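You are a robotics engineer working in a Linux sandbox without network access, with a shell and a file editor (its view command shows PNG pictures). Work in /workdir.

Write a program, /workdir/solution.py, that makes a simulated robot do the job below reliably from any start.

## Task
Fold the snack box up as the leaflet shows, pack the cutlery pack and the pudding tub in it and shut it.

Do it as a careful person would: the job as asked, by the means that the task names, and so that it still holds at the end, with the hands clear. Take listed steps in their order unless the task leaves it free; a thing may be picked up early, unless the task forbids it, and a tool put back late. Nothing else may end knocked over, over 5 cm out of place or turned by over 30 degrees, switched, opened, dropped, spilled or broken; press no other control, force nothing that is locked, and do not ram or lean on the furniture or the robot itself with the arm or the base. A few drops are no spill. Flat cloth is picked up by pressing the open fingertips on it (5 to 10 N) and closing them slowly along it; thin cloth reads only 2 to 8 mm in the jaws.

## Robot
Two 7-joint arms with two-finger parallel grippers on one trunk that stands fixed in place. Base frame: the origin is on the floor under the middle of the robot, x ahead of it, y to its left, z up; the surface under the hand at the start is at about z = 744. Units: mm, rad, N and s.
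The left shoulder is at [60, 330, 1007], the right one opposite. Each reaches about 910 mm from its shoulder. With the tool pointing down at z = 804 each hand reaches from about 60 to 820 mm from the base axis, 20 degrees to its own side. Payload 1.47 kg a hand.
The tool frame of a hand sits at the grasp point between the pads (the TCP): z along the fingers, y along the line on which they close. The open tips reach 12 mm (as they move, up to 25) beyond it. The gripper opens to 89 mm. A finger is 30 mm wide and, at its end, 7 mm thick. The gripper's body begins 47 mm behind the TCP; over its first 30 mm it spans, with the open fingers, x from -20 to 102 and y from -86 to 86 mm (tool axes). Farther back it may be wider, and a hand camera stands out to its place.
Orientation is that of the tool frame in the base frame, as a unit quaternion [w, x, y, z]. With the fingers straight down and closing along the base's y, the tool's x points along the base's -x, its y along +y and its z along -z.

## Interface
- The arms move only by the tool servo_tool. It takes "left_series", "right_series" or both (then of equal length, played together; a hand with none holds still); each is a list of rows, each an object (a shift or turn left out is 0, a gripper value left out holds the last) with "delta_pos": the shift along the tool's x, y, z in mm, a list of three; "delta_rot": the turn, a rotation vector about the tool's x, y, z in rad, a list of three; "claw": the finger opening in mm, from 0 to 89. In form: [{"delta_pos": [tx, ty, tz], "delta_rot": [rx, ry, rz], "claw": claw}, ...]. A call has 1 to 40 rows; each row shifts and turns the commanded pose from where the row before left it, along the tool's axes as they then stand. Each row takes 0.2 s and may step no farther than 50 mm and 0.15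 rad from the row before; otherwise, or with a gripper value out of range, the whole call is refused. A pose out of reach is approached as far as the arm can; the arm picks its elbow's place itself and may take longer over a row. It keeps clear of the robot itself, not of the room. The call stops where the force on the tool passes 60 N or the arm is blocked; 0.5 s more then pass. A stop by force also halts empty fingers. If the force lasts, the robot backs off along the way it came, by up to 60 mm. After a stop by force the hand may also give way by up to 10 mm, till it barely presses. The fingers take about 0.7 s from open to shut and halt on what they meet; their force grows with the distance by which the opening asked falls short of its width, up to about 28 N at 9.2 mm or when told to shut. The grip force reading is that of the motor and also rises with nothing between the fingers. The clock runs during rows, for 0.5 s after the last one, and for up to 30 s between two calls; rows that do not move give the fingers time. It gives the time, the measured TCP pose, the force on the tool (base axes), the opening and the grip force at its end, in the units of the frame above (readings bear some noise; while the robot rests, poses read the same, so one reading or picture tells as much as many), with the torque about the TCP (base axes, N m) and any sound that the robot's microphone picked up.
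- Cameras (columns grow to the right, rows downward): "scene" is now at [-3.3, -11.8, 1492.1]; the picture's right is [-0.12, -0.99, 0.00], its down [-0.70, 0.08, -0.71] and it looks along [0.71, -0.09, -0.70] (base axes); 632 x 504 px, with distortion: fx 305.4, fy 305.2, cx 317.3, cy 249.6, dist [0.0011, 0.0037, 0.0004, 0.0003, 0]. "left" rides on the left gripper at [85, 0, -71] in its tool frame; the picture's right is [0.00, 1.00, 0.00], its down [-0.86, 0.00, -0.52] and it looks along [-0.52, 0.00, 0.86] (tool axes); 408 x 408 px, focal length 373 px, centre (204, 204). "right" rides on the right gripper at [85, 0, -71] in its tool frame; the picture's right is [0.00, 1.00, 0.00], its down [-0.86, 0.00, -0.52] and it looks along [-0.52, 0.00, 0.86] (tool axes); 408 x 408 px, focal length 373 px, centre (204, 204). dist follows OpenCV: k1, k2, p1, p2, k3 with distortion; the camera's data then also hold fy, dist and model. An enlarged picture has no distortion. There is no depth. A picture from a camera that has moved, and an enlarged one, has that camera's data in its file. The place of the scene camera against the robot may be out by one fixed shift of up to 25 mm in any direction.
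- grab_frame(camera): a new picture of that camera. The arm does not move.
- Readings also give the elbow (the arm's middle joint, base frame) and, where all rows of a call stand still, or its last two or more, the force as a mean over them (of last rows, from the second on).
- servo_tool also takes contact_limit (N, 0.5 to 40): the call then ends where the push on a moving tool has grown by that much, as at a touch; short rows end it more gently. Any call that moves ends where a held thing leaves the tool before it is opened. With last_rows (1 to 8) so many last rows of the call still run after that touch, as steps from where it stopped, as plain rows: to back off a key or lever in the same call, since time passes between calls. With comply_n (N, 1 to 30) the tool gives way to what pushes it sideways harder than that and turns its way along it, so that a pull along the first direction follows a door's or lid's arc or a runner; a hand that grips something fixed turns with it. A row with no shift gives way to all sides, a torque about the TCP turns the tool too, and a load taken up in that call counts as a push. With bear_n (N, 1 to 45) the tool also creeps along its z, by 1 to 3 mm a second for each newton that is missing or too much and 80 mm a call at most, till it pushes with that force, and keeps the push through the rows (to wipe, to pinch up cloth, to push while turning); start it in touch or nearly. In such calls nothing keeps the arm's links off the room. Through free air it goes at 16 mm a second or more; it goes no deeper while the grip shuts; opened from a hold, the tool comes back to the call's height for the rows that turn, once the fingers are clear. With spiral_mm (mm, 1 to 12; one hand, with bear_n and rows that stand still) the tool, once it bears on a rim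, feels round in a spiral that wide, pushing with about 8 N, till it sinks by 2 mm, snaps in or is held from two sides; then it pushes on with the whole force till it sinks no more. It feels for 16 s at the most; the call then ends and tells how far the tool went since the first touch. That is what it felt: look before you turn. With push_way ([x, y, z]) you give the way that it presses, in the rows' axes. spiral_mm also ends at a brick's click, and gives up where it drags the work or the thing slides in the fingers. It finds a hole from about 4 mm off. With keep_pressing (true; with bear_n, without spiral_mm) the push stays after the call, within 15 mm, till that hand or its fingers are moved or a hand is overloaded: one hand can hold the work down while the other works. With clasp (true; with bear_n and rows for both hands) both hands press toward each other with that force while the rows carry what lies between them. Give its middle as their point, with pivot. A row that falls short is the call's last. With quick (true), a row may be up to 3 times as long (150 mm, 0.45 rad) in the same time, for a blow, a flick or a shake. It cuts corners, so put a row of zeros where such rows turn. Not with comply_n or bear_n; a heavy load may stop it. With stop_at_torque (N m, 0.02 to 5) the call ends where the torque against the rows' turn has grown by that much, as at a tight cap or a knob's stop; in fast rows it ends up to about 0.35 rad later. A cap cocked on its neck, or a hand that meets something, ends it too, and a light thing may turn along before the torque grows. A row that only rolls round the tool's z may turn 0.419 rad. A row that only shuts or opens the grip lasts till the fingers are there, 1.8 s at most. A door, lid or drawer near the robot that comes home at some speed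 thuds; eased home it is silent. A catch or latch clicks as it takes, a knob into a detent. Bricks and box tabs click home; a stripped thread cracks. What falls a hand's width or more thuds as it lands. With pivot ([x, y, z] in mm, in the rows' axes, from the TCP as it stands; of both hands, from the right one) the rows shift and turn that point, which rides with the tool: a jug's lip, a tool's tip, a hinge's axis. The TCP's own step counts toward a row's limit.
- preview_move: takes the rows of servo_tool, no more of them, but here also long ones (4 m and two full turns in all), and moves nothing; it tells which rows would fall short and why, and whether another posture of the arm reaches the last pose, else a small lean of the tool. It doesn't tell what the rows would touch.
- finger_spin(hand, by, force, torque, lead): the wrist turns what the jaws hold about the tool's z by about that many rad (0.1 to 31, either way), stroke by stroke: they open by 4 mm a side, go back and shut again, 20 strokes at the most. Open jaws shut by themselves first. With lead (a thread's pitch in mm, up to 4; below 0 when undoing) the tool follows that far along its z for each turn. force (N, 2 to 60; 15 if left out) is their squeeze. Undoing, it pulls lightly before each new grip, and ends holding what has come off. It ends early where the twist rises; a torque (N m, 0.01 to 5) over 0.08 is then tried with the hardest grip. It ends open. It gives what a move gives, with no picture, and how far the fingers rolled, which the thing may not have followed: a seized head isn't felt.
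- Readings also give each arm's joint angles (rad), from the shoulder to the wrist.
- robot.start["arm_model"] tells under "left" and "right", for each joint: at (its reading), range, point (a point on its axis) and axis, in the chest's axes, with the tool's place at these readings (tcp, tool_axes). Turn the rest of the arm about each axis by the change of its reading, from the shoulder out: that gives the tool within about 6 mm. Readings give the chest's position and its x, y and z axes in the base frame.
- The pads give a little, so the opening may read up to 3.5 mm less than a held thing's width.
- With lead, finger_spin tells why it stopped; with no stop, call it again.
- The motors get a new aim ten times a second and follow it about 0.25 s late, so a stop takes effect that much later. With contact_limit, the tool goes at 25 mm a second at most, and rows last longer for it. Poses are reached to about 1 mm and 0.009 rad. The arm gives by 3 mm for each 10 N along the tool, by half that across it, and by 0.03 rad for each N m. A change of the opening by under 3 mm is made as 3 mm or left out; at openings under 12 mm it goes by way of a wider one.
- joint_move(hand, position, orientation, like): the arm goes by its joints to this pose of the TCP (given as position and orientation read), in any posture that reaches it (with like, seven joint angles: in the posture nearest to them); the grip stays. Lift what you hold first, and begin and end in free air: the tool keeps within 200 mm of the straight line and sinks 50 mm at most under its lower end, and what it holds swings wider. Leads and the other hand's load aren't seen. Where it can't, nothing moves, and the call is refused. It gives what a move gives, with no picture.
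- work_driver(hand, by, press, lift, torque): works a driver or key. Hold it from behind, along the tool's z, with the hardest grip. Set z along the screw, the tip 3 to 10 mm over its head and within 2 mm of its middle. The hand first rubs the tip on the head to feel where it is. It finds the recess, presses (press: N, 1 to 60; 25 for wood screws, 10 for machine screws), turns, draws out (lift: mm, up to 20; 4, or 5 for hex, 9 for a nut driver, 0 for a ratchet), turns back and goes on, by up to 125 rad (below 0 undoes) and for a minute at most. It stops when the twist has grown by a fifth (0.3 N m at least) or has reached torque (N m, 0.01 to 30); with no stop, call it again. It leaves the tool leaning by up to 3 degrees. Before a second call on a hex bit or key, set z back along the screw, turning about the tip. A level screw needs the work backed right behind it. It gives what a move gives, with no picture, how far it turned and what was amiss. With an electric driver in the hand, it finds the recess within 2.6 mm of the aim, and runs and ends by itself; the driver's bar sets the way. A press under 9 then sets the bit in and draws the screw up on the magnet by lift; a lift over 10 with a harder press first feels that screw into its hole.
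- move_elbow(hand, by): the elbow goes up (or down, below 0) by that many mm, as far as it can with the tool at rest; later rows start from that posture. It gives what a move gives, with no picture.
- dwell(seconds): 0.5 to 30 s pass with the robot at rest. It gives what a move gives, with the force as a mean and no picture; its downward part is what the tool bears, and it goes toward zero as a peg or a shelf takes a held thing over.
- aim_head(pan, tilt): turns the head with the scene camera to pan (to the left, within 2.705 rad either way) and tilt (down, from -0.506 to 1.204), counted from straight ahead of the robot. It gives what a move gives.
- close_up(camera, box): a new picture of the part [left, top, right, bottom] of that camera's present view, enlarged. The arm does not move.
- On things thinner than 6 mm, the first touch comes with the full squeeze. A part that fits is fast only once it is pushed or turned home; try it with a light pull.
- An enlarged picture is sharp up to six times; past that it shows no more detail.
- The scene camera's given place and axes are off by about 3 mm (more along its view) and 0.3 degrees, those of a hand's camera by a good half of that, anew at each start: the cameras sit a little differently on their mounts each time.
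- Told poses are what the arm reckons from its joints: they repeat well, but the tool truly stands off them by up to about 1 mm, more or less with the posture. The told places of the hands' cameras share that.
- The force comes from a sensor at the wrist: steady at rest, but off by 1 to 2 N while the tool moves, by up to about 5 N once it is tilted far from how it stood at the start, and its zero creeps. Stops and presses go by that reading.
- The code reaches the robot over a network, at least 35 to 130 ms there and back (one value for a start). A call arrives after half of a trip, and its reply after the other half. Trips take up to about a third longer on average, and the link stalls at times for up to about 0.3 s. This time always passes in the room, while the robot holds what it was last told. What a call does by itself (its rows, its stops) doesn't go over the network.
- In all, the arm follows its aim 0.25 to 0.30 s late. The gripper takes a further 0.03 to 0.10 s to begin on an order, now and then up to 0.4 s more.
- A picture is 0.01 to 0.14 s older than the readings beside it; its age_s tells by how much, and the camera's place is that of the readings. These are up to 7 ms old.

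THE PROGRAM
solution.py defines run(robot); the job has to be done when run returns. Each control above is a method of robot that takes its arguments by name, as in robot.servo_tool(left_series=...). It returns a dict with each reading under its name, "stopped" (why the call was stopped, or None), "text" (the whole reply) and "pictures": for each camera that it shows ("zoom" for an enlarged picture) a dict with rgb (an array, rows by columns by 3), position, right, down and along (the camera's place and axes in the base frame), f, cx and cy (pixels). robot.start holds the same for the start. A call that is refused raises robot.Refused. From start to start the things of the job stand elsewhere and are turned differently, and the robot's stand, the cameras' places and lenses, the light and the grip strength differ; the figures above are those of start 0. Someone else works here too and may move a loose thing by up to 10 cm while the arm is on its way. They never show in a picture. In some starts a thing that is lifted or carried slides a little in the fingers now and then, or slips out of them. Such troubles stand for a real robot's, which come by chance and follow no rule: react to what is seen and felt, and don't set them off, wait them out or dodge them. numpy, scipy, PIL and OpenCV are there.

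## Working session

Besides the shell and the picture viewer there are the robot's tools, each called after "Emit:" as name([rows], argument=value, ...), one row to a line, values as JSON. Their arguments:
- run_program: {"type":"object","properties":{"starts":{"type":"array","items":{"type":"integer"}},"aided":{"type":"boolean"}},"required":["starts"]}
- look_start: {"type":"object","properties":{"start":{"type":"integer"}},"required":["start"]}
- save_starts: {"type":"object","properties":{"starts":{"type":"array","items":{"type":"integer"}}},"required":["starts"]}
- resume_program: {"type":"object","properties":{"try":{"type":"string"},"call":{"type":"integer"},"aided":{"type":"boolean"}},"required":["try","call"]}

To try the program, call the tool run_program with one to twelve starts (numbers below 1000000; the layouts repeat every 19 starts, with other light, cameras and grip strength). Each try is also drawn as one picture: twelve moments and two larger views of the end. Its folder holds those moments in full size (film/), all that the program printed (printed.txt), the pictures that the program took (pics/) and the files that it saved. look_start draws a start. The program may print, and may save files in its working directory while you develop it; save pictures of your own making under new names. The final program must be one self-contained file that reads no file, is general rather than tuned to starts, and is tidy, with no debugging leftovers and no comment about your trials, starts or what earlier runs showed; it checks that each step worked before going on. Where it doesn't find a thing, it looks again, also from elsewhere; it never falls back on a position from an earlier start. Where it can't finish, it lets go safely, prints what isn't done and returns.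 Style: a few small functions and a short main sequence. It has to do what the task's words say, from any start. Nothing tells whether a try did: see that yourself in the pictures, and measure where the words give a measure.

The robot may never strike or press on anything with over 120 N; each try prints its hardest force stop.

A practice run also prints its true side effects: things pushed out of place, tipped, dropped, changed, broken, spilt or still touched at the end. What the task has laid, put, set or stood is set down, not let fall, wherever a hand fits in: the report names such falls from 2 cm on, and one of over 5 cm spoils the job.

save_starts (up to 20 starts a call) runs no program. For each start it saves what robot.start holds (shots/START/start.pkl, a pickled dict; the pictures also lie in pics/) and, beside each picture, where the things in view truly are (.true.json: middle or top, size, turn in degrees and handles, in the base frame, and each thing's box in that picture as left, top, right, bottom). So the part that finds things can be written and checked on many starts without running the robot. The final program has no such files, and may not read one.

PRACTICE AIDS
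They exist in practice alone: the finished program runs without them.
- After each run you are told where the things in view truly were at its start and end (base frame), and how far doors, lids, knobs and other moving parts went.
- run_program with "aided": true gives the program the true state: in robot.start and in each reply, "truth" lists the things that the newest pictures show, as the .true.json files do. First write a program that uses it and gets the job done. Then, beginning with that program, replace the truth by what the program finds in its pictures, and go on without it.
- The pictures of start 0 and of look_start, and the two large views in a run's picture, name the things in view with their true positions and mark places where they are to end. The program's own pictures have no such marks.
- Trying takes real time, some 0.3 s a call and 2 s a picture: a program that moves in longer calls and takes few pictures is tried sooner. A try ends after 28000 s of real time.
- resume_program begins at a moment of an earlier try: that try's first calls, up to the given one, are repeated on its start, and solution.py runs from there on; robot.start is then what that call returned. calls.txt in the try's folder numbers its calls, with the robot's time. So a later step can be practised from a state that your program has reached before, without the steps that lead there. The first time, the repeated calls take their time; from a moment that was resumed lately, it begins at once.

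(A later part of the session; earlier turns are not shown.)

Emit:
run_program(starts=[63,39,52,15], aided=true)

```text
start 63: the program ran to its end; ended at 335 s after 279 calls; force stops 0; side effects: snack cutlery broken; picture: runs/120_start63/film.png
truly, at the start (base frame, mm): snack box middle [428.0, -80.0, 743.0], turned -77.0 degrees; cutlery pack middle [473.0, 196.0, 760.0], turned 89.0 degrees; snack box inside top [432.0, -79.0, 744.0], turned -77.0 degrees; pudding tub middle [396.0, 310.0, 768.0], turned 1.0 degrees; white kitchen board middle [432.0, 230.0, 747.0], turned 1.0 degrees; snack box right outer wall middle [457.0, -209.0, 743.0], turned to 0.0 degrees (shut 90.0, open 0.0); snack box right wall top middle [465.0, -242.0, 743.0], turned to -0.0 degrees (shut 90.0, open 0.0); snack box right front ear middle [370.0, -221.0, 743.0], turned to -0.0 degrees (shut 90.0, open 0.0); snack box right back ear middle [541.0, -182.0, 743.0], turned to 0.0 degrees (shut 90.0, open 0.0); snack box front wall middle [341.0, -100.0, 743.0], turned to -0.0 degrees (shut 90.0, open 0.0); snack box right inner wall middle [472.0, -274.0, 743.0], turned to -0.0 degrees (shut 90.0, open 0.0); snack box back wall middle [516.0, -61.0, 743.0], turned to 0.0 degrees (shut 90.0, open 0.0); snack box right lid wing middle [629.0, -154.0, 743.0], turned to 0.0 degrees (shut 90.0, open 0.0); snack box lid middle [602.0, -41.0, 743.0], turned to -0.0 degrees (shut 90.0, open 0.0); snack box left outer wall middle [399.0, 48.0, 743.0], turned to 0.0 degrees (shut 90.0, open 0.0); snack box left front ear middle [315.0, 22.0, 743.0], turned to -0.0 degrees (shut 90.0, open 0.0)
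truly, at the end (base frame, mm): snack box middle [429.0, -80.0, 743.0], turned -77.0 degrees; cutlery pack middle [466.0, 198.0, 760.0], turned 89.0 degrees; snack box inside top [433.0, -79.0, 744.0], turned -77.0 degrees; pudding tub middle [396.0, 311.0, 768.0], turned 1.0 degrees; white kitchen board middle [433.0, 231.0, 747.0], turned 1.0 degrees; snack box left inner wall middle [385.0, 113.0, 743.0], turned to -0.0 degrees (shut 90.0, open 0.0); snack box left wall top middle [392.0, 81.0, 743.0], turned to -0.0 degrees (shut 90.0, open 0.0); snack box left outer wall middle [400.0, 49.0, 743.0], turned to 0.0 degrees (shut 90.0, open 0.0); snack box left back ear middle [487.0, 61.0, 743.0], turned to 0.0 degrees (shut 90.0, open 0.0); snack box right front ear middle [371.0, -221.0, 743.0], turned to -0.0 degrees (shut 90.0, open 0.0); snack box left lid wing middle [578.0, 73.0, 743.0], turned to 0.0 degrees (shut 90.0, open 0.0); snack box left front ear middle [316.0, 22.0, 743.0], turned to -0.0 degrees (shut 90.0, open 0.0); snack box right wall top middle [465.0, -241.0, 743.0], turned to -0.0 degrees (shut 90.0, open 0.0); snack box right inner wall middle [473.0, -273.0, 743.0], turned to -0.0 degrees (shut 90.0, open 0.0); snack box right outer wall middle [458.0, -209.0, 743.0], turned to 0.0 degrees (shut 90.0, open 0.0); snack box right back ear middle [542.0, -182.0, 743.0], turned to 0.0 degrees (shut 90.0, open 0.0)
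truly, parts that move: snack box right outer wall turns from 90 (shut) to 0 (open) degrees: 0 at the start, 0 to 0 on the way, 0 at the end; snack box right wall top turns from 90 (shut) to 0 (open) degrees: -0 at the start, -0 to -0 on the way, -0 at the end; snack box right front ear turns from 90 (shut) to 0 (open) degrees: -0 at the start, -0 to -0 on the way, -0 at the end; snack box right back ear turns from 90 (shut) to 0 (open) degrees: 0 at the start, 0 to 0 on the way, 0 at the end; snack box front wall turns from 90 (shut) to 0 (open) degrees: -0 at the start, -0 to -0 on the way, 0 at the end; snack box right inner wall turns from 90 (shut) to 0 (open) degrees: -0 at the start, -0 to -0 on the way, -0 at the end; snack box back wall turns from 90 (shut) to 0 (open) degrees: 0 at the start, 0 to 0 on the way, 0 at the end; snack box right lid wing turns from 90 (shut) to 0 (open) degrees: 0 at the start, 0 to 0 on the way, 0 at the end

start 39: the program ran to its end; ended at 306 s after 251 calls; force stops 0; side effects: snack pudding broken; snack cutlery broken; picture: runs/120_start39/film.png
truly, at the start (base frame, mm): snack box middle [440.0, -171.0, 742.0], turned -68.0 degrees; cutlery pack middle [669.0, 250.0, 757.0], turned -121.0 degrees; snack box inside top [443.0, -169.0, 743.0], turned -68.0 degrees; pudding tub middle [679.0, 113.0, 767.0], turned 151.0 degrees; snack box front wall middle [357.0, -204.0, 742.0], turned to 0.0 degrees (shut 90.0, open 0.0); snack box back wall middle [523.0, -138.0, 742.0], turned to -0.0 degrees (shut 90.0, open 0.0); snack box right outer wall middle [488.0, -294.0, 742.0], turned to -0.0 degrees (shut 90.0, open 0.0); snack box right front ear middle [404.0, -319.0, 742.0], turned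 to -0.0 degrees (shut 90.0, open 0.0); snack box left outer wall middle [391.0, -48.0, 742.0], turned to -0.0 degrees (shut 90.0, open 0.0); snack box left front ear middle [312.0, -88.0, 742.0], turned to -0.0 degrees (shut 90.0, open 0.0); snack box right back ear middle [567.0, -254.0, 742.0], turned to 0.0 degrees (shut 90.0, open 0.0); snack box right wall top middle [501.0, -324.0, 742.0], turned to -0.0 degrees (shut 90.0, open 0.0); snack box left back ear middle [475.0, -23.0, 742.0], turned to 0.0 degrees (shut 90.0, open 0.0); snack box left wall top middle [379.0, -17.0, 742.0], turned to -0.0 degrees (shut 90.0, open 0.0); snack box right inner wall middle [513.0, -355.0, 742.0], turned to 0.0 degrees (shut 90.0, open 0.0); snack box lid middle [605.0, -105.0, 742.0], turned to -0.0 degrees (shut 90.0, open 0.0)
truly, at the end (base frame, mm): snack box middle [441.0, -170.0, 742.0], turned -68.0 degrees; cutlery pack middle [668.0, 251.0, 757.0], turned -121.0 degrees; snack box inside top [444.0, -169.0, 743.0], turned -68.0 degrees; pudding tub middle [685.0, 117.0, 767.0], turned 150.0 degrees; white kitchen board middle [687.0, 200.0, 745.0], turned 151.0 degrees; snack box left lid wing middle [564.0, 4.0, 742.0], turned to 0.0 degrees (shut 90.0, open 0.0); snack box tuck flap middle [685.0, -73.0, 742.0], turned to 0.0 degrees (shut 90.0, open 0.0); snack box lid middle [606.0, -104.0, 742.0], turned to 0.0 degrees (shut 90.0, open 0.0); snack box left back ear middle [476.0, -22.0, 742.0], turned to 0.0 degrees (shut 90.0, open 0.0); snack box back wall middle [524.0, -137.0, 742.0], turned to -0.0 degrees (shut 90.0, open 0.0); snack box left wall top middle [380.0, -17.0, 742.0], turned to -0.0 degrees (shut 90.0, open 0.0); snack box left inner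 wall middle [367.0, 14.0, 742.0], turned to -0.0 degrees (shut 90.0, open 0.0); snack box right lid wing middle [650.0, -212.0, 742.0], turned to 0.0 degrees (shut 90.0, open 0.0); snack box left outer wall middle [392.0, -48.0, 742.0], turned to 0.0 degrees (shut 90.0, open 0.0); snack box right front ear middle [405.0, -318.0, 742.0], turned to 0.0 degrees (shut 90.0, open 0.0); snack box right back ear middle [568.0, -253.0, 742.0], turned to 0.0 degrees (shut 90.0, open 0.0)
truly, parts that move: snack box front wall turns from 90 (shut) to 0 (open) degrees: 0 at the start, 0 to 0 on the way, 0 at the end; snack box back wall turns from 90 (shut) to 0 (open) degrees: -0 at the start, -0 to -0 on the way, -0 at the end; snack box right outer wall turns from 90 (shut) to 0 (open) degrees: -0 at the start, -0 to -0 on the way, 0 at the end; snack box right front ear turns from 90 (shut) to 0 (open) degrees: -0 at the start, -0 to -0 on the way, 0 at the end; snack box left outer wall turns from 90 (shut) to 0 (open) degrees: -0 at the start, -0 to -0 on the way, 0 at the end; snack box left front ear turns from 90 (shut) to 0 (open) degrees: -0 at the start, -0 to -0 on the way, 0 at the end; snack box right back ear turns from 90 (shut) to 0 (open) degrees: 0 at the start, 0 to 0 on the way, 0 at the end; snack box right wall top turns from 90 (shut) to 0 (open) degrees: -0 at the start, -0 to -0 on the way, -0 at the end

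start 52: the program ran to its end; ended at 342 s after 266 calls; force stops 0; side effects: snack pudding broken; snack cutlery broken; picture: runs/120_start52/film.png
truly, at the start (base frame, mm): snack box middle [593.0, -206.0, 749.0], turned -66.0 degrees; cutlery pack middle [722.0, 286.0, 764.0], turned 115.0 degrees; snack box inside top [597.0, -204.0, 750.0], turned -66.0 degrees; pudding tub middle [603.0, 354.0, 774.0], turned 27.0 degrees; snack box left front ear middle [462.0, -128.0, 749.0], turned to -0.0 degrees (shut 90.0, open 0.0); snack box front wall middle [511.0, -242.0, 749.0], turned to 0.0 degrees (shut 90.0, open 0.0); snack box left outer wall middle [539.0, -85.0, 749.0], turned to -0.0 degrees (shut 90.0, open 0.0); snack box left wall top middle [525.0, -55.0, 749.0], turned to 0.0 degrees (shut 90.0, open 0.0); snack box left inner wall middle [512.0, -25.0, 749.0], turned to 0.0 degrees (shut 90.0, open 0.0); snack box left back ear middle [622.0, -56.0, 749.0], turned to 0.0 degrees (shut 90.0, open 0.0); snack box right front ear middle [564.0, -355.0, 749.0], turned to -0.0 degrees (shut 90.0, open 0.0); snack box back wall middle [675.0, -169.0, 749.0], turned to -0.0 degrees (shut 90.0, open 0.0); white kitchen board middle [671.0, 299.0, 752.0], turned 27.0 degrees; snack box right outer wall middle [647.0, -326.0, 749.0], turned to -0.0 degrees (shut 90.0, open 0.0); snack box right wall top middle [661.0, -356.0, 749.0], turned to -0.0 degrees (shut 90.0, open 0.0); snack box left lid wing middle [709.0, -26.0, 749.0], turned to 0.0 degrees (shut 90.0, open 0.0)
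truly, at the end (base frame, mm): snack box middle [593.0, -206.0, 749.0], turned -66.0 degrees; cutlery pack middle [715.0, 285.0, 764.0], turned 115.0 degrees; snack box inside top [597.0, -205.0, 750.0], turned -66.0 degrees; pudding tub middle [606.0, 356.0, 774.0], turned 28.0 degrees; white kitchen board middle [671.0, 299.0, 752.0], turned 27.0 degrees; snack box right front ear middle [564.0, -356.0, 749.0], turned to 0.0 degrees (shut 90.0, open 0.0); snack box front wall middle [512.0, -243.0, 749.0], turned to 0.0 degrees (shut 90.0, open 0.0); snack box right outer wall middle [647.0, -327.0, 749.0], turned to 0.0 degrees (shut 90.0, open 0.0); snack box right wall top middle [661.0, -357.0, 749.0], turned to -0.0 degrees (shut 90.0, open 0.0); snack box right inner wall middle [674.0, -387.0, 749.0], turned to -0.0 degrees (shut 90.0, open 0.0); snack box right back ear middle [725.0, -284.0, 749.0], turned to 0.0 degrees (shut 90.0, open 0.0); snack box left inner wall middle [512.0, -26.0, 749.0], turned to -0.0 degrees (shut 90.0, open 0.0); snack box left front ear middle [462.0, -129.0, 749.0], turned to 0.0 degrees (shut 90.0, open 0.0); snack box left lid wing middle [710.0, -27.0, 749.0], turned to 0.0 degrees (shut 90.0, open 0.0); snack box back wall middle [675.0, -170.0, 749.0], turned to -0.0 degrees (shut 90.0, open 0.0)
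truly, parts that move: snack box left front ear turns from 90 (shut) to 0 (open) degrees: -0 at the start, -0 to -0 on the way, 0 at the end; snack box front wall turns from 90 (shut) to 0 (open) degrees: 0 at the start, 0 to 0 on the way, 0 at the end; snack box left outer wall turns from 90 (shut) to 0 (open) degrees: -0 at the start, -0 to -0 on the way, 0 at the end; snack box left wall top turns from 90 (shut) to 0 (open) degrees: 0 at the start, 0 to 0 on the way, -0 at the end; snack box left inner wall turns from 90 (shut) to 0 (open) degrees: 0 at the start, 0 to 0 on the way, -0 at the end; snack box left back ear turns from 90 (shut) to 0 (open) degrees: 0 at the start, 0 to 0 on the way, 0 at the end; snack box right front ear turns from 90 (shut) to 0 (open) degrees: -0 at the start, -0 to -0 on the way, 0 at the end; snack box back wall turns from 90 (shut) to 0 (open) degrees: -0 at the start, -0 to -0 on the way, -0 at the end

start 15: the program ran to its end; ended at 332 s after 277 calls; force stops 0; side effects: snack pudding broken; snack cutlery broken; picture: runs/120_start15/film.png
truly, at the start (base frame, mm): snack box middle [568.0, -64.0, 751.0], turned -82.0 degrees; cutlery pack middle [631.0, 383.0, 766.0], turned -27.0 degrees; snack box inside top [572.0, -63.0, 752.0], turned -82.0 degrees; pudding tub middle [767.0, 402.0, 776.0], turned -115.0 degrees; snack box front wall middle [479.0, -76.0, 751.0], turned to 0.0 degrees (shut 90.0, open 0.0); snack box left front ear middle [464.0, 48.0, 751.0], turned to -0.0 degrees (shut 90.0, open 0.0); white kitchen board middle [679.0, 405.0, 754.0], turned -115.0 degrees; snack box right front ear middle [497.0, -199.0, 751.0], turned to -0.0 degrees (shut 90.0, open 0.0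); snack box left outer wall middle [550.0, 67.0, 751.0], turned to -0.0 degrees (shut 90.0, open 0.0); snack box left wall top middle [545.0, 100.0, 751.0], turned to 0.0 degrees (shut 90.0, open 0.0); snack box left inner wall middle [541.0, 133.0, 751.0], turned to 0.0 degrees (shut 90.0, open 0.0); snack box right outer wall middle [586.0, -194.0, 751.0], turned to 0.0 degrees (shut 90.0, open 0.0); snack box back wall middle [656.0, -51.0, 751.0], turned to -0.0 degrees (shut 90.0, open 0.0); snack box right wall top middle [590.0, -227.0, 751.0], turned to 0.0 degrees (shut 90.0, open 0.0); snack box left back ear middle [638.0, 72.0, 751.0], turned to 0.0 degrees (shut 90.0, open 0.0); snack box right inner wall middle [595.0, -260.0, 751.0], turned to 0.0 degrees (shut 90.0, open 0.0)
truly, at the end (base frame, mm): snack box middle [568.0, -64.0, 751.0], turned -82.0 degrees; cutlery pack middle [635.0, 391.0, 766.0], turned -27.0 degrees; snack box inside top [572.0, -63.0, 752.0], turned -82.0 degrees; pudding tub middle [771.0, 413.0, 776.0], turned -116.0 degrees; white kitchen board middle [679.0, 405.0, 754.0], turned -115.0 degrees; snack box right front ear middle [497.0, -199.0, 751.0], turned to 0.0 degrees (shut 90.0, open 0.0); snack box right wall top middle [590.0, -227.0, 751.0], turned to -0.0 degrees (shut 90.0, open 0.0); snack box right inner wall middle [595.0, -260.0, 751.0], turned to -0.0 degrees (shut 90.0, open 0.0); snack box right outer wall middle [586.0, -194.0, 751.0], turned to 0.0 degrees (shut 90.0, open 0.0); snack box front wall middle [479.0, -76.0, 751.0], turned to 0.0 degrees (shut 90.0, open 0.0); snack box left lid wing middle [730.0, 76.0, 751.0], turned to 0.0 degrees (shut 90.0, open 0.0); snack box right back ear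 middle [672.0, -175.0, 751.0], turned to 0.0 degrees (shut 90.0, open 0.0); snack box left inner wall middle [541.0, 133.0, 751.0], turned to -0.0 degrees (shut 90.0, open 0.0); snack box left back ear middle [638.0, 72.0, 751.0], turned to 0.0 degrees (shut 90.0, open 0.0); snack box left wall top middle [545.0, 100.0, 751.0], turned to -0.0 degrees (shut 90.0, open 0.0); snack box back wall middle [656.0, -51.0, 751.0], turned to 0.0 degrees (shut 90.0, open 0.0)
truly, parts that move: snack box front wall turns from 90 (shut) to 0 (open) degrees: 0 at the start, 0 to 0 on the way, 0 at the end; snack box left front ear turns from 90 (shut) to 0 (open) degrees: -0 at the start, -0 to -0 on the way, 0 at the end; snack box right front ear turns from 90 (shut) to 0 (open) degrees: -0 at the start, -0 to -0 on the way, 0 at the end; snack box left outer wall turns from 90 (shut) to 0 (open) degrees: -0 at the start, -0 to -0 on the way, 0 at the end; snack box left wall top turns from 90 (shut) to 0 (open) degrees: 0 at the start, 0 to 0 on the way, -0 at the end; snack box left inner wall turns from 90 (shut) to 0 (open) degrees: 0 at the start, 0 to 0 on the way, -0 at the end; snack box right outer wall turns from 90 (shut) to 0 (open) degrees: 0 at the start, 0 to 0 on the way, 0 at the end; snack box back wall turns from 90 (shut) to 0 (open) degrees: -0 at the start, -0 to -0 on the way, 0 at the end
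```

```bash
cd /workdir && for d in runs/120*; do echo $d; grep -v '^#\|stop#\|heard#' $d/log.txt | cut -c1-400; done
```

```text
runs/120_start15
cutlery pack | 26.1: 28.3/6 28.3/7 u46 | 26: 28.3/6 28.3/5 u45 | 26: 28.3/6 28.3/5 u45 | 25: 27.1/6 CRACK 27.1/7 u44 | 25: 26.9/7 26.9/7 u45 | 24: 26.4/7 26.4/7 u45 | 24: 26.4/8 26.4/7 u46 | 22: 24.7/9 24.7/9 u46 | 0: 15.6/28 15.1/28 u44 | 27.5: 27.1/0 27.1/0 u0 | 27.5: 27.1/0 27.1/0 u0 | 27.5: 27.1/0 27.1/0 u0 empty 26.4/0.0N
pudding tub | 49.1: 52.1/10 52.1/10 u44 | 49: 52.1/10 52.1/10 u44 | 48: 51.1/11 51.1/11 u43 | 48: 51.1/11 51.1/11 u44 | 47: 50.4/12 50.4/11 u44 | 47: 50.4/10 50.4/10 u43 | 45: 49.2/14 48.7/12 u43 | 0: 39.1/24 CRACK 34.8/23 u43 | 50.5: 50.4/0 50.4/0 u0 | 50.5: 50.4/0 50.4/0 u0 empty 47.5/0.1N
END #277 t=332
runs/120_start39
cutlery pack | 26.1: 26.4/12 CRACK 25.7/0 u0 | 26: 25.7/0 25.7/0 u0 | 26: 25.7/0 25.7/0 u0 | 25: 24.7/0 24.7/0 u0 | 25: 24.7/0 24.7/0 u0 | 24: 23.5/0 23.5/0 u0 | 24: 23.5/0 23.5/0 u0 | 22: 22.8/3 22.8/2 u45 | 0: 15.1/28 15.1/28 u46 | 27.5: 28.1/0 27.6/0 u0 | 27.5: 27.6/0 27.6/0 u0 | 27.5: 27.6/0 27.6/0 u0 empty 25.7/0.1N
pudding tub | 49.1: 52.8/12 52.8/11 u45 | 49: 52.3/12 52.3/12 u45 | 48: 52.1/14 52.1/14 u44 | 48: 52.1/15 52.1/15 u45 | 47: 51.6/15 51.6/15 u44 | 47: 51.6/15 51.6/15 u44 | 45: 49.9/16 49.9/15 u44 | 0: 45.1/28 CRACK 43.9/23 u43 | 50.5: 49.9/0 49.9/0 u0 | 50.5: 49.9/0 49.9/0 u0 empty 48.0/0.1N
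END #251 t=306
runs/120_start52
cutlery pack | 26.1: 31.3/15 31.3/15 u45 | 26: 31.3/16 31.3/15 u46 | 26: 31.3/15 31.3/15 u45 | 25: 30.4/16 30.4/16 u45 | 25: 30.4/15 30.4/15 u45 | 24: 29.4/16 29.4/16 u45 | 24: 29.4/16 29.4/16 u45 | 22: 28.5/23 28.5/22 u46 | 0: 27.6/26 CRACK 27.3/25 u45 | 27.5: 27.9/2 27.9/1 u45 | 27.5: 27.9/0 27.9/1 u46 | 27.5: 27.9/2 27.9/2 u47 empty 25.7/0.2N
pudding tub | 49.1: 50.8/6 50.8/6 u44 | 49: 50.8/6 50.8/6 u44 | 48: 49.6/5 CRACK 49.6/4 u44 | 48: 49.3/6 49.3/5 u45 | 47: 48.4/5 48.4/5 u44 | 47: 48.4/6 48.4/6 u44 | 45: 47.7/8 47.1/8 u45 | 0: 31.9/20 25.1/26 u43 | 50.5: 49.9/0 49.9/0 u0 | 50.5: 49.9/0 49.9/0 u0 empty 48.0/0.1N
END #266 t=342
runs/120_start63
cutlery pack | 26.1: 26.9/4 CRACK 25.9/0 u0 | 26: 25.9/0 25.9/0 u0 | 26: 25.9/0 25.9/0 u0 | 25: 25.0/0 25.0/0 u0 | 25: 25.0/0 25.0/0 u0 | 24: 24.0/0 24.0/0 u0 | 24: 24.0/0 24.0/0 u0 | 22: 22.7/2 22.7/2 u44 | 0: 15.4/28 15.4/28 u45 | 27.5: 28.2/0 28.2/0 u0 | 27.5: 28.2/0 28.2/0 u0 | 27.5: 28.2/0 28.2/0 u0 empty 25.9/0.1N
pudding tub | 49.1: 54.1/16 54.1/16 u44 | 49: 54.1/17 54.1/17 u45 | 48: 53.8/24 53.8/23 u45 | 48: 54.1/22 54.1/21 u45 | 47: 53.8/26 53.8/26 u44 | 47: 53.8/26 53.8/26 u44 | 45: 53.8/26 53.8/27 u44 | 0: 53.8/27 53.8/28 u44 | 50.5: 54.4/13 54.4/13 u45 | 50.5: 54.4/12 54.4/12 u45 empty 48.3/0.1N
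END #279 t=335
```

```bash
cd /workdir; ls; wc -l src/*; cat src/g_packing.py; cat extra.py
```

```text
att.py
build.sh
col.py
crit.txt
dev.py
dev_survey.py
dur.sh
extra.py
extra5.py
f_roundwing.py
fake.py
fitc.py
fmap.pkl
fmap.py
gm.py
goals.txt
kin.py
l.sh
lay.pkl
lay.py
ld.py
lg.sh
lib0.py
lib1.py
lib1_good.py
lib1_old.py
log.txt
m.png
m0.png
m1.png
main.py
marks.pkl
mk.sh
mont.py
need.py
p.py
pics
pk.py
pr.sh
rect.py
routes.pkl
runs
s.sh
seg.sh
shots
solution.py
src
src076
src115
start0
sub.py
t1.py
t10.py
t11.py
t12.py
t13.py
t14.py
t15.py
t16.py
t17.py
t18.py
t19.py
t2.py
t3.py
t4.py
t5.py
t6.py
t7.py
t8.py
t9.py
top.py
  167 src/a_geometry.py
  153 src/b_vision.py
  170 src/c_rig.py
  104 src/d_eyes.py
  223 src/e_placing.py
  283 src/f_tray.py
  133 src/g_packing.py
  113 src/h_lid.py
   48 src/i_main.py
 1394 total


# ---------------------------------------------------------------- packing

Thing = namedtuple("Thing", "name mark mark_size mark_gaps height width berth way_in way_out")
PACK = Thing("cutlery pack", blue_lettering, (8, 121), 16, 17, 32, berth=((0, -11, 10), 0),
             way_in=((-15, 85), (0, 60), (0, 0)), way_out=((0, 60), (-15, 110)))
TUB = Thing("pudding tub", orange_lid, (55, 55), 2, 36, 54, berth=((0, -4, 14), -90),
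            way_in=((-20, 80), (-13, 60), (-13, 2), (3, 2), (0, 0)), way_out=((-13, 50), (-43, 120)))
BOARD, TUB_PITCH, SQUEEZE = 8, 28, 4.5
TRAY_HOLD = tip_at((97, -15, WALL + CARD), 7, 25, camera=0, spot=(-15, 0))


def search_table(arms, eyes, thing):
    """Goes over the table in enlarged pictures, again with the hands elsewhere if they hide the thing."""
    for raised in (False, True):
        for side in SIDES:
            high = arms.to_base(side, shifted(arms.parking(side), u=-100, v=-30, z=120))
            arms.take_posture(side, high if raised else ASIDE[side])
        for u, v in itertools.product((-350, -550, -150, 300), (130, -70, 330)):
            found = eyes.spot(thing, arms.frame[0] + arms.frame[1] @ vec(u, v, 0), 190, BOARD + thing.height)
            if found:
                return found
    raise Setback(f"the {thing.name} is not in view")


def grip_on(arms, side, thing, top, direction):
    """The pose that grips a thing low down and across its width, and how far the hand leans along the thing."""
    to_shoulder = (SHOULDER[side] - top)[:2]
    distance, box_distance = np.linalg.norm(to_shoulder), np.linalg.norm((SHOULDER[side] - arms.frame[0])[:2])
    if thing is TUB:
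        pitch, roll, point, skew = TUB_PITCH, 0, top - vec(4, 0, 24), -120 * side * (distance < 500)
    else:
        lean, skew = lean_to_reach(distance), wrap(direction - bearing(to_shoulder), 180)
        pitch, roll = max(lean * cos(skew), lean_to_reach(box_distance)), lean * sin(skew)
        point = top - Z * min(11.5, 15 - 23 * abs(sin(roll)))
    pose = turned(tip_at(point, pitch, roll, claw=thing.width), top, Z, bearing(to_shoulder) + skew)
    return arms.to_box(side, pose), pitch


def berth_of(thing, pitch):
    point, heading = thing.berth
    return shifted(turned(tip_at(point, pitch, claw=thing.width), point, Z, heading), claw=thing.width - SQUEEZE)


def holds(arms, side, thing):
    return -3 < arms.pose(side).claw - thing.width < 5


def beside_box(pose):
    return shifted(pose, u=max(0, 290 - pose.p[0]))


def pick_up(arms, eyes, thing):
    found = search_table(arms, eyes, thing)
    side = RIGHT if (found[0] - arms.frame[0]) @ arms.frame[1][:, 0] > 0 else LEFT
    grip, pitch = grip_on(arms, side, thing, *found)
    wide = thing.width + 32
    arms.take_posture(-side, ASIDE[-side])
    arms.park(side)
    arms.approach(side, beside_box(shifted(grip, z=170, claw=wide)), shifted(grip, z=170, claw=wide))
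    found = find_mark(eyes.picture(NAME[side]), eyes.palette, thing, found[0][2])
    require(found, f"the {thing.name} is not under the hand")
    grip, pitch = grip_on(arms, side, thing, *found)
    arms.approach(side, shifted(grip, z=thing.height + 8, claw=wide))
    arms.feel_way(side, shifted(grip, claw=wide))
    require(arms.pose(side).p[2] < grip.p[2] + 3, f"a finger landed on the {thing.name}")
    arms.grip(side, thing.width - SQUEEZE)
    require(holds(arms, side, thing), f"the {thing.name} is not in the jaws")
    return side, pitch


def place_in_box(arms, eyes, thing):
    """Where a thing lies in the tray (u, v), or None."""
    found = eyes.spot(thing, arms.frame[0], 130, CARD + thing.height)
    if found:
        u, v, _ = (found[0] - arms.frame[0]) @ arms.frame[1]
        if abs(u) < 85 and abs(v) < 52:
            return u, v
    return None


def carry_in(arms, eyes, side, thing, berth):
    way_in = [shifted(berth, v=v, z=z) for v, z in thing.way_in]
    lifted = shifted(arms.pose(side), z=45, claw=berth.claw)
    arms.move(side, lifted, step=15)
    arms.move(side, beside_box(lifted), shifted(way_in[0], u=270, v=-30, z=-35), step=25)
    eyes.look()
    arms.move(side, shifted(way_in[0], u=200, v=-20), way_in[0], step=25)
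    require(holds(arms, side, thing), f"the {thing.name} slipped out")
    arms.feel_way(side, *way_in[1:])
    require(arms.pose(side).p[2] < berth.p[2] + 8, f"the {thing.name} is caught on the way in")


def put_back(arms, side, grip):
    clear, lifted = shifted(arms.pose(side), z=110 - arms.pose(side).p[2], claw=grip.claw), shifted(grip, z=45)
    arms.move(side, clear, beside_box(clear), beside_box(lifted), lifted, step=20)
    arms.feel_way(side, grip)


def pack(arms, eyes, thing):
    if place_in_box(arms, eyes, thing):
        return
    side, pitch = pick_up(arms, eyes, thing)
    grip, berth, free = arms.aim[side], berth_of(thing, pitch), thing.width * 1.27
    try:
        carry_in(arms, eyes, side, thing, berth)
    except Setback:
        if holds(arms, side, thing):
            put_back(arms, side, arms.to_box(side, grip))
        raise
    arms.grip(side, free)
    way_out = [shifted(berth, v=v, z=z, claw=free) for v, z in thing.way_out]
    arms.move(side, *way_out, shifted(way_out[-1], u=270, v=-20), step=25)
    for side in SIDES:
        arms.park(side)
    eyes.look()
    require(place_in_box(arms, eyes, thing), f"the {thing.name} is not seen in the box")


def make_room(arms, eyes):
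    """Pushes the cutlery pack to the back wall, so that the tub fits in front of it."""
    path = [tip_at((8, v, 11), 12, lean, camera=0, spot=(15, 0)) for v, lean in ((-41, -3), (-10, 0), (14, 11))]
    arms.press(LEFT, TRAY_HOLD, 8)
    arms.approach(RIGHT, shifted(path[0], u=200, z=130), shifted(path[0], z=110), shifted(path[0], z=60))
    arms.feel_way(RIGHT, path[0])
    require(arms.pose(RIGHT).p[2] < path[0].p[2] + 4, "there is no gap in front of the cutlery pack")
    arms.feel_way(RIGHT, *path[1:])
    arms.park(RIGHT, path[1], shifted(path[1], z=110), shifted(path[0], u=200, z=130))
    arms.lift_off(LEFT)
    eyes.look()
    place = place_in_box(arms, eyes, PACK)
    require(place and place[1] > 28, "the cutlery pack is not at the back")
def griptest(arms, eyes):
    arms.frame = box_frame({**eyes.box,'yaw':-95}); side=LEFT
    for thing,asks in ((PACK,(26.1,26,26,25,25,24,24,22,0,27.5,27.5,27.5)),(TUB,(49.1,49,48,48,47,47,45,0,50.5,50.5))):
        o=thing.name
        for ask in asks:
            if ask==asks[0]:
                found = search_table(arms, eyes, thing); arms.park(side)
            else: arms.move(side,shifted(grip,z=100,claw=wide))
            eyes.close_up(found[0]+60*vec(X,Y,-X,-Y)); T=arms.robot.T[thing.name]
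            top=vec(*T['centre'][:2],found[0][2]); z0=T['centre'][2]
            grip, pitch = grip_on(arms, side, thing, top, T['yaw']); wide = thing.width + 32
            arms.approach(side, shifted(grip, z=100, claw=wide),shifted(grip, z=45, claw=wide)); arms.move(side, shifted(grip, claw=wide),step=8)
            arms.grip(side,ask); o+=' | %g: %.1f/%.0f'%(ask,arms.pose(side).claw,arms.reading(side,'grasp_force'))
            if arms.readings.get('heard'): o+=' CRACK'
            arms.move(side,shifted(grip,z=45,claw=ask),step=15); arms.move(side,shifted(grip,z=45,v=50,claw=ask),shifted(grip,z=45,claw=ask),step=25); eyes.picture('left'); T=arms.robot.T.get(thing.name)
            o+=' %.1f/%.0f u%s'%(arms.pose(side).claw,arms.reading(side,'grasp_force'),T and round(T['centre'][2]-z0))
            arms.move(side,shifted(grip,z=.5,claw=ask),step=10); arms.grip(side,wide)
        arms.move(side,shifted(grip,z=150,claw=wide)); arms.grip(side,asks[2]); o+=' empty %.1f/%.1fN'%(arms.pose(side).claw,arms.reading(side,'grasp_force')); log(o)
STEPS=STEPS[:2]+(('g',griptest),)
```

```bash
cd /workdir; cat src/a_geometry.py src/b_vision.py; cat t19.py
```

```text
"""Folds the snack box, packs the cutlery pack and the pudding tub, and shuts the lid.

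Lengths are in mm and angles in degrees. The box frame has its origin on the table under the
middle of the base panel, u to the right, v toward the lid and z up. Hand poses are written for
the right hand (side +1) and are mirrored in u for the left hand (side -1).
"""
import itertools
import math
import re
from collections import namedtuple
from contextlib import suppress

import cv2
import numpy as np
from scipy.ndimage import map_coordinates
from scipy.spatial.transform import Rotation

RIGHT, LEFT = 1, -1
SIDES = (RIGHT, LEFT)
NAME = {RIGHT: "right", LEFT: "left"}
X, Y, Z = np.eye(3)


class Setback(Exception):
    """A step did not work out; it may be tried again."""


def require(condition, complaint):
    if not condition:
        raise Setback(complaint)


# ---------------------------------------------------------------- geometry

Pose = namedtuple("Pose", "p R claw")


def vec(*values):
    return np.array(values, float)


def unit(v):
    return v / np.linalg.norm(v)


def sin(angle):
    return math.sin(math.radians(angle))


def cos(angle):
    return math.cos(math.radians(angle))


def bearing(v):
    return math.degrees(math.atan2(v[1], v[0]))


def wrap(angle, period=360):
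    return (angle + period / 2) % period - period / 2


def rot(axis, angle):
    return cv2.Rodrigues(axis * math.radians(angle))[0]


def turn_between(a, b):
    return Rotation.from_matrix(a.T @ b).as_rotvec()


def upright(camera):
    """Tool axes with the fingers straight down and the hand camera on that bearing."""
    return rot(Z, camera) * vec(1, -1, -1)


def tip_at(point, out=0, front=0, camera=180, claw=0, spot=(0, 0)):
    """The pose that puts a spot (tool x, y) of the fingertips at a point, the hand leaning out and to the front."""
    R = rot(X, front) @ rot(Y, out) @ upright(camera)
    length = math.sqrt(55 ** 2 - (claw / 2 - 9) ** 2) - 29.8
    return Pose(vec(*point) - R @ vec(*spot, length), R, claw)


def turned(pose, pivot, axis, angle):
    Q, pivot = rot(axis, angle), vec(*pivot)
    return Pose(pivot + Q @ (pose.p - pivot), Q @ pose.R, pose.claw)


def shifted(pose, u=0, v=0, z=0, claw=None):
    return Pose(pose.p + vec(u, v, z), pose.R, pose.claw if claw is None else claw)


def drawn_back(pose, distance, claw=None):
    return shifted(pose, *(-distance * pose.R[:, 2]), claw=claw)


def swung_out(pose, distance):
    """The pose moved out and up, with the wrist swung to the front to spare the arm's reach."""
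    pose = shifted(pose, u=distance, z=0.4 * distance)
    return turned(pose, pose.p, Z, -distance / 5)


# ---------------------------------------------------------------- the blank

Panel = namedtuple("Panel", "parent hinge axis outline")
CREASE, SIDE_CREASE, EAR_CREASE = 58.5, 100.85, 98.5
WALL, LID, CARD = 62.2, 114.3, 1.5


def make_panels():
    """The panels of the flat blank, parents first, keyed by name or by (name, side).

    The base and the back wall each turn up from the table about the crease between them.
    """
    def flat(points):
        return np.array([(u, v, CARD / 2) for u, v in points])

    def middle(parent, v, half):
        return Panel(parent, vec(0, v, CARD / 2), np.sign(v) * X, flat(half + [(-a, b) for a, b in half[::-1]]))

    panels = {
        "base": middle(None, CREASE, [(SIDE_CREASE, -CREASE), (SIDE_CREASE, CREASE)])._replace(axis=-X),
        "front": middle("base", -CREASE, [(98.5, -CREASE), (98.5, -120.3)]),
        "back": middle(None, CREASE, [(98.5, CREASE), (98.5, 120.7)]),
        "lid": middle("back", 120.7, [(93, 120.7), (93, 235)]),
        "flap": middle("lid", 235, [(88.5, 235), (88.5, 276), (81, 288), (70, 292.3)]),
    }
    ear = [(EAR_CREASE, 120.3), (130, 116.5), (153, 103.5), (153, 63), (EAR_CREASE, 61)]
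    for side in SIDES:
        for name, parent, outline in (
                ("front ear", "front", [(u, -v) for u, v in ear]),
                ("back ear", "back", ear),
                ("outer", "base", [(SIDE_CREASE, -59), (162.9, -59), (162.9, 59), (SIDE_CREASE, 59)]),
                ("top", ("outer", side), [(162.9, -56.5), (167.7, -56.5), (167.7, 56.5), (162.9, 56.5)]),
                ("inner", ("top", side), [(167.7, -56.5), (229, -53.5), (229, 53.5), (167.7, 56.5)]),
                ("wing", "lid", [(93, 123), (108.5, 125.5), (120.5, 134), (146.7, 171.5), (146.7, 211.5), (93, 231)])):
            points = flat([(side * u, v) for u, v in outline])
            panels[name, side] = Panel(parent, points[0], -side * Y, points)
    return panels


PANELS = make_panels()
PLACE = ("x", "y", "yaw")


def flat_blank(x, y, z, yaw):
    """A state of the box: its place on the table, its apparent size and the angle of every crease."""
    return {"x": x, "y": y, "z": z, "yaw": yaw, "size": 1.0, **dict.fromkeys(PANELS, 0.0)}


def place_of(box):
    return vec(box["x"], box["y"], wrap(box["yaw"] + 90) - 90)


def box_frame(box):
    return vec(box["x"], box["y"], box["z"]), rot(Z, box["yaw"])


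def outlines(box):
    """The outline of every panel in the base frame."""
    origin, R = box_frame(box)
    frames, result = {None: (origin, R * box["size"])}, {}
    for key, panel in PANELS.items():
        origin, R = frames[panel.parent]
        Q = R @ rot(panel.axis, max(box[key], 0))
        frames[key] = origin + (R - Q) @ panel.hinge, Q
        result[key] = frames[key][0] + panel.outline @ Q.T
    return result


# ---------------------------------------------------------------- seeing

CELL = 5
GRID = np.stack(np.mgrid[0:1100:CELL, -1000:700:CELL], -1).astype(float)


def filled(shape, point_sets):
    mask = np.zeros(shape, np.uint8)
    for points in point_sets:
        cv2.fillConvexPoly(mask, cv2.convexHull(np.round(points * 16).astype(np.int32)), 1, shift=4)
    return mask


def floor_plan(solids, corner=GRID[0, 0], shape=GRID.shape[:2]):
    return filled(shape, ((points[:, :2] - corner)[:, ::-1] / CELL for points in solids))


class View:
    """A picture with its camera."""

    def __init__(self, picture):
        self.rgb = cv2.GaussianBlur(np.asarray(picture["rgb"], np.float32), (0, 0), 1)
        self.position = vec(*picture["position"])
        self.axes = vec(picture["right"], picture["down"], picture["along"])
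        self.focal, self.centre = picture["f"], vec(picture["cx"], picture["cy"]) - 0.5

    def project(self, points):
        local = (points - self.position) @ self.axes.T
        return local[..., :2] / np.maximum(local[..., 2:], 20) * self.focal + self.centre

    def on_level(self, pixels, z):
        rays = (pixels - self.centre) / self.focal @ self.axes[:2] + self.axes[2]
        return self.position + rays * (z - self.position[2]) / rays[..., 2:]

    def from_above(self, image, z, grid=GRID):
        pixels = self.project(np.dstack([grid, np.full(grid.shape[:2], z)]))
        return cv2.remap(image, pixels.astype(np.float32), None, cv2.INTER_LINEAR)

    def cover(self, solids):
        return filled(self.rgb.shape[:2], map(self.project, solids))


class Palette:
    """How white things, the table and the card look to one camera, learnt from a picture of the flat blank."""

    def __init__(self, view, region):
        pixels = view.rgb[region]
        level = np.percentile(pixels.sum(1), 75) / 3
        self.white, self.floor = np.ones(3), 0.04 * level
        tints = self.tint(pixels[pixels.sum(1) > level])
        self.tints = vec((0, 0), (-0.35, -0.12), (0.15, -0.3))
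        for _ in range(8):
            kind = ((tints[:, None] - self.tints) ** 2).sum(2).argmin(1)
            for k in np.unique(kind):
                self.tints[k] = np.median(tints[kind == k], 0)
        self.white = np.exp(np.insert(self.tints[0], 1, 0))
        self.tints -= self.tints[0].copy()

    def tint(self, rgb):
        log = np.log(rgb / self.white + self.floor)
        return log[..., ::2] - log[..., 1:2]

    def evidence(self, view):
        """+1 on card, -1 on the table and about 0 on anything grey, such as the arms."""
        distance = ((self.tint(view.rgb)[..., None, :] - self.tints) ** 2).sum(-1)
        weight = np.exp((distance.min(-1, keepdims=True) - distance) / 0.02)
        return (weight @ vec(-0.05, -1, 1) / weight.sum(-1)).astype(np.float32)


def climb(score, state, steps, halvings=7):
    """Maximises a score by trying each entry of the state up and down, in ever smaller steps."""
    best = score(state)
    for level in range(halvings):
        for _ in range(8):
            before = best
            for key, sign in itertools.product(steps, (1, -1)):
                trial = {**state, key: state[key] + sign * steps[key] / 2 ** level}
                value = score(trial)
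                if value > best:
                    state, best = trial, value
            if best == before:
                break
    return state


def overlap(box, view, evidence):
    mask = view.cover(outlines(box).values())
    return cv2.mean(evidence, mask)[0] * cv2.countNonZero(mask)


def find_blank(view, evidence, z):
    """Searches the whole table for the flat blank."""
    plan, found = view.from_above(evidence, z), []
    for yaw in range(-270, 90, 6):
        stencil = floor_plan(outlines(flat_blank(0, 0, 0, yaw)).values(), -70 * CELL, (141, 141))
        match = cv2.filter2D(plan, -1, stencil.astype(np.float32), borderType=cv2.BORDER_CONSTANT)
        found.append((match.max(), *GRID.reshape(-1, 2)[match.argmax()], yaw))
    _, x, y, yaw = max(found)
    return flat_blank(x, y, z, yaw)


def opened(mask, size):
    return cv2.morphologyEx(mask.astype(np.uint8), cv2.MORPH_OPEN, np.ones((size, size), np.uint8))


def blobs(mask, least):
    count, labels, stats, _ = cv2.connectedComponentsWithStats(mask.astype(np.uint8))
    return [labels == k for k in range(1, count) if stats[k, cv2.CC_STAT_AREA] >= least]


def table_outline(view, evidence, z):
    parts = blobs(opened(evidence < -0.55, 5), 1500)
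    require(parts, "the table is not in view")
    points = view.on_level(np.argwhere(np.any(parts, 0))[:, ::-1], z)[:, :2].astype(np.float32)
    return np.insert(cv2.boxPoints(cv2.minAreaRect(points)), 2, z, 1)


def signed_distance(mask):
    """For each cell of GRID, how far it lies inside the mask."""
    inside, outside = (cv2.distanceTransform(part, cv2.DIST_L2, 5) for part in (mask, 1 - mask))
    return CELL * np.clip(np.where(mask, inside - 0.5, 0.5 - outside), -100, 100)


def blue_lettering(view, palette, kernel):
    """How clearly each pixel is blue print on evenly white paper."""
    paper = cv2.morphologyEx(view.rgb, cv2.MORPH_CLOSE, kernel)
    even = (cv2.erode(paper, kernel) > 0.65 * cv2.dilate(paper, kernel)).all(-1)
    white = np.abs(palette.tint(paper)).max(-1) < 0.35
    red, blue = np.moveaxis(palette.tint(view.rgb) - palette.tint(paper), -1, 0)
    return even * white * np.minimum(blue / 0.09, (blue - red) / 0.16)


def orange_lid(view, palette, kernel):
    """How clearly each pixel is redder than the card."""
    return (palette.tint(view.rgb)[..., 0] - palette.tints[2, 0]) / 0.22


def find_mark(view, palette, thing, z):
    """The middle and the bearing of the mark on top of a thing, or None."""
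    def square(size):
        return np.ones((1 + 2 * int(size / 2 * view.focal / (view.position[2] - z)),) * 2, np.uint8)

    clarity, best = thing.mark(view, palette, square(9)), (9, None)
    for level in (0.7, 1, 1.4):
        mask = opened(clarity > level, 2)
        for blob in blobs(cv2.dilate(mask, square(thing.mark_gaps)), 100):
            points = view.on_level(np.argwhere(blob * mask)[:, ::-1], z)[:, :2].astype(np.float32)
            middle, size, angle = cv2.minAreaRect(points)
            misfit = np.abs(vec(min(size), 2 * cv2.minEnclosingCircle(points)[1]) - thing.mark_size).max()
            if misfit < best[0]:
                best = misfit, (vec(*middle, z), angle + 90 * (size[0] < size[1]))
    return best[1]
from ld import *
seen=set()
for d in sorted(glob.glob('runs/0[789]?_*')+glob.glob('runs/11[58]_*'))[::-1]:
    s=int(d.split('start')[1]); f=d+'/pics/005_scene.png'
    if s in seen or not glob.glob(f): continue
    seen.add(s); v=View(pic(f)); p=Palette(v,v.cover([WORKSPACE])>0); w=np.log(p.white)[::2]; p.white=np.ones(3)
    px=v.rgb.reshape(-1,3); g=np.median(p.tint(px[px.sum(1)>np.median(px.sum(1))]),0)
    px=v.rgb[300:].reshape(-1,3); h=np.median(p.tint(px[px.sum(1)>np.percentile(px.sum(1),85)]),0)
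    print(s,w.round(2),g.round(2),h.round(2),(p.tints[1:]+w-h).round(2).ravel())
```

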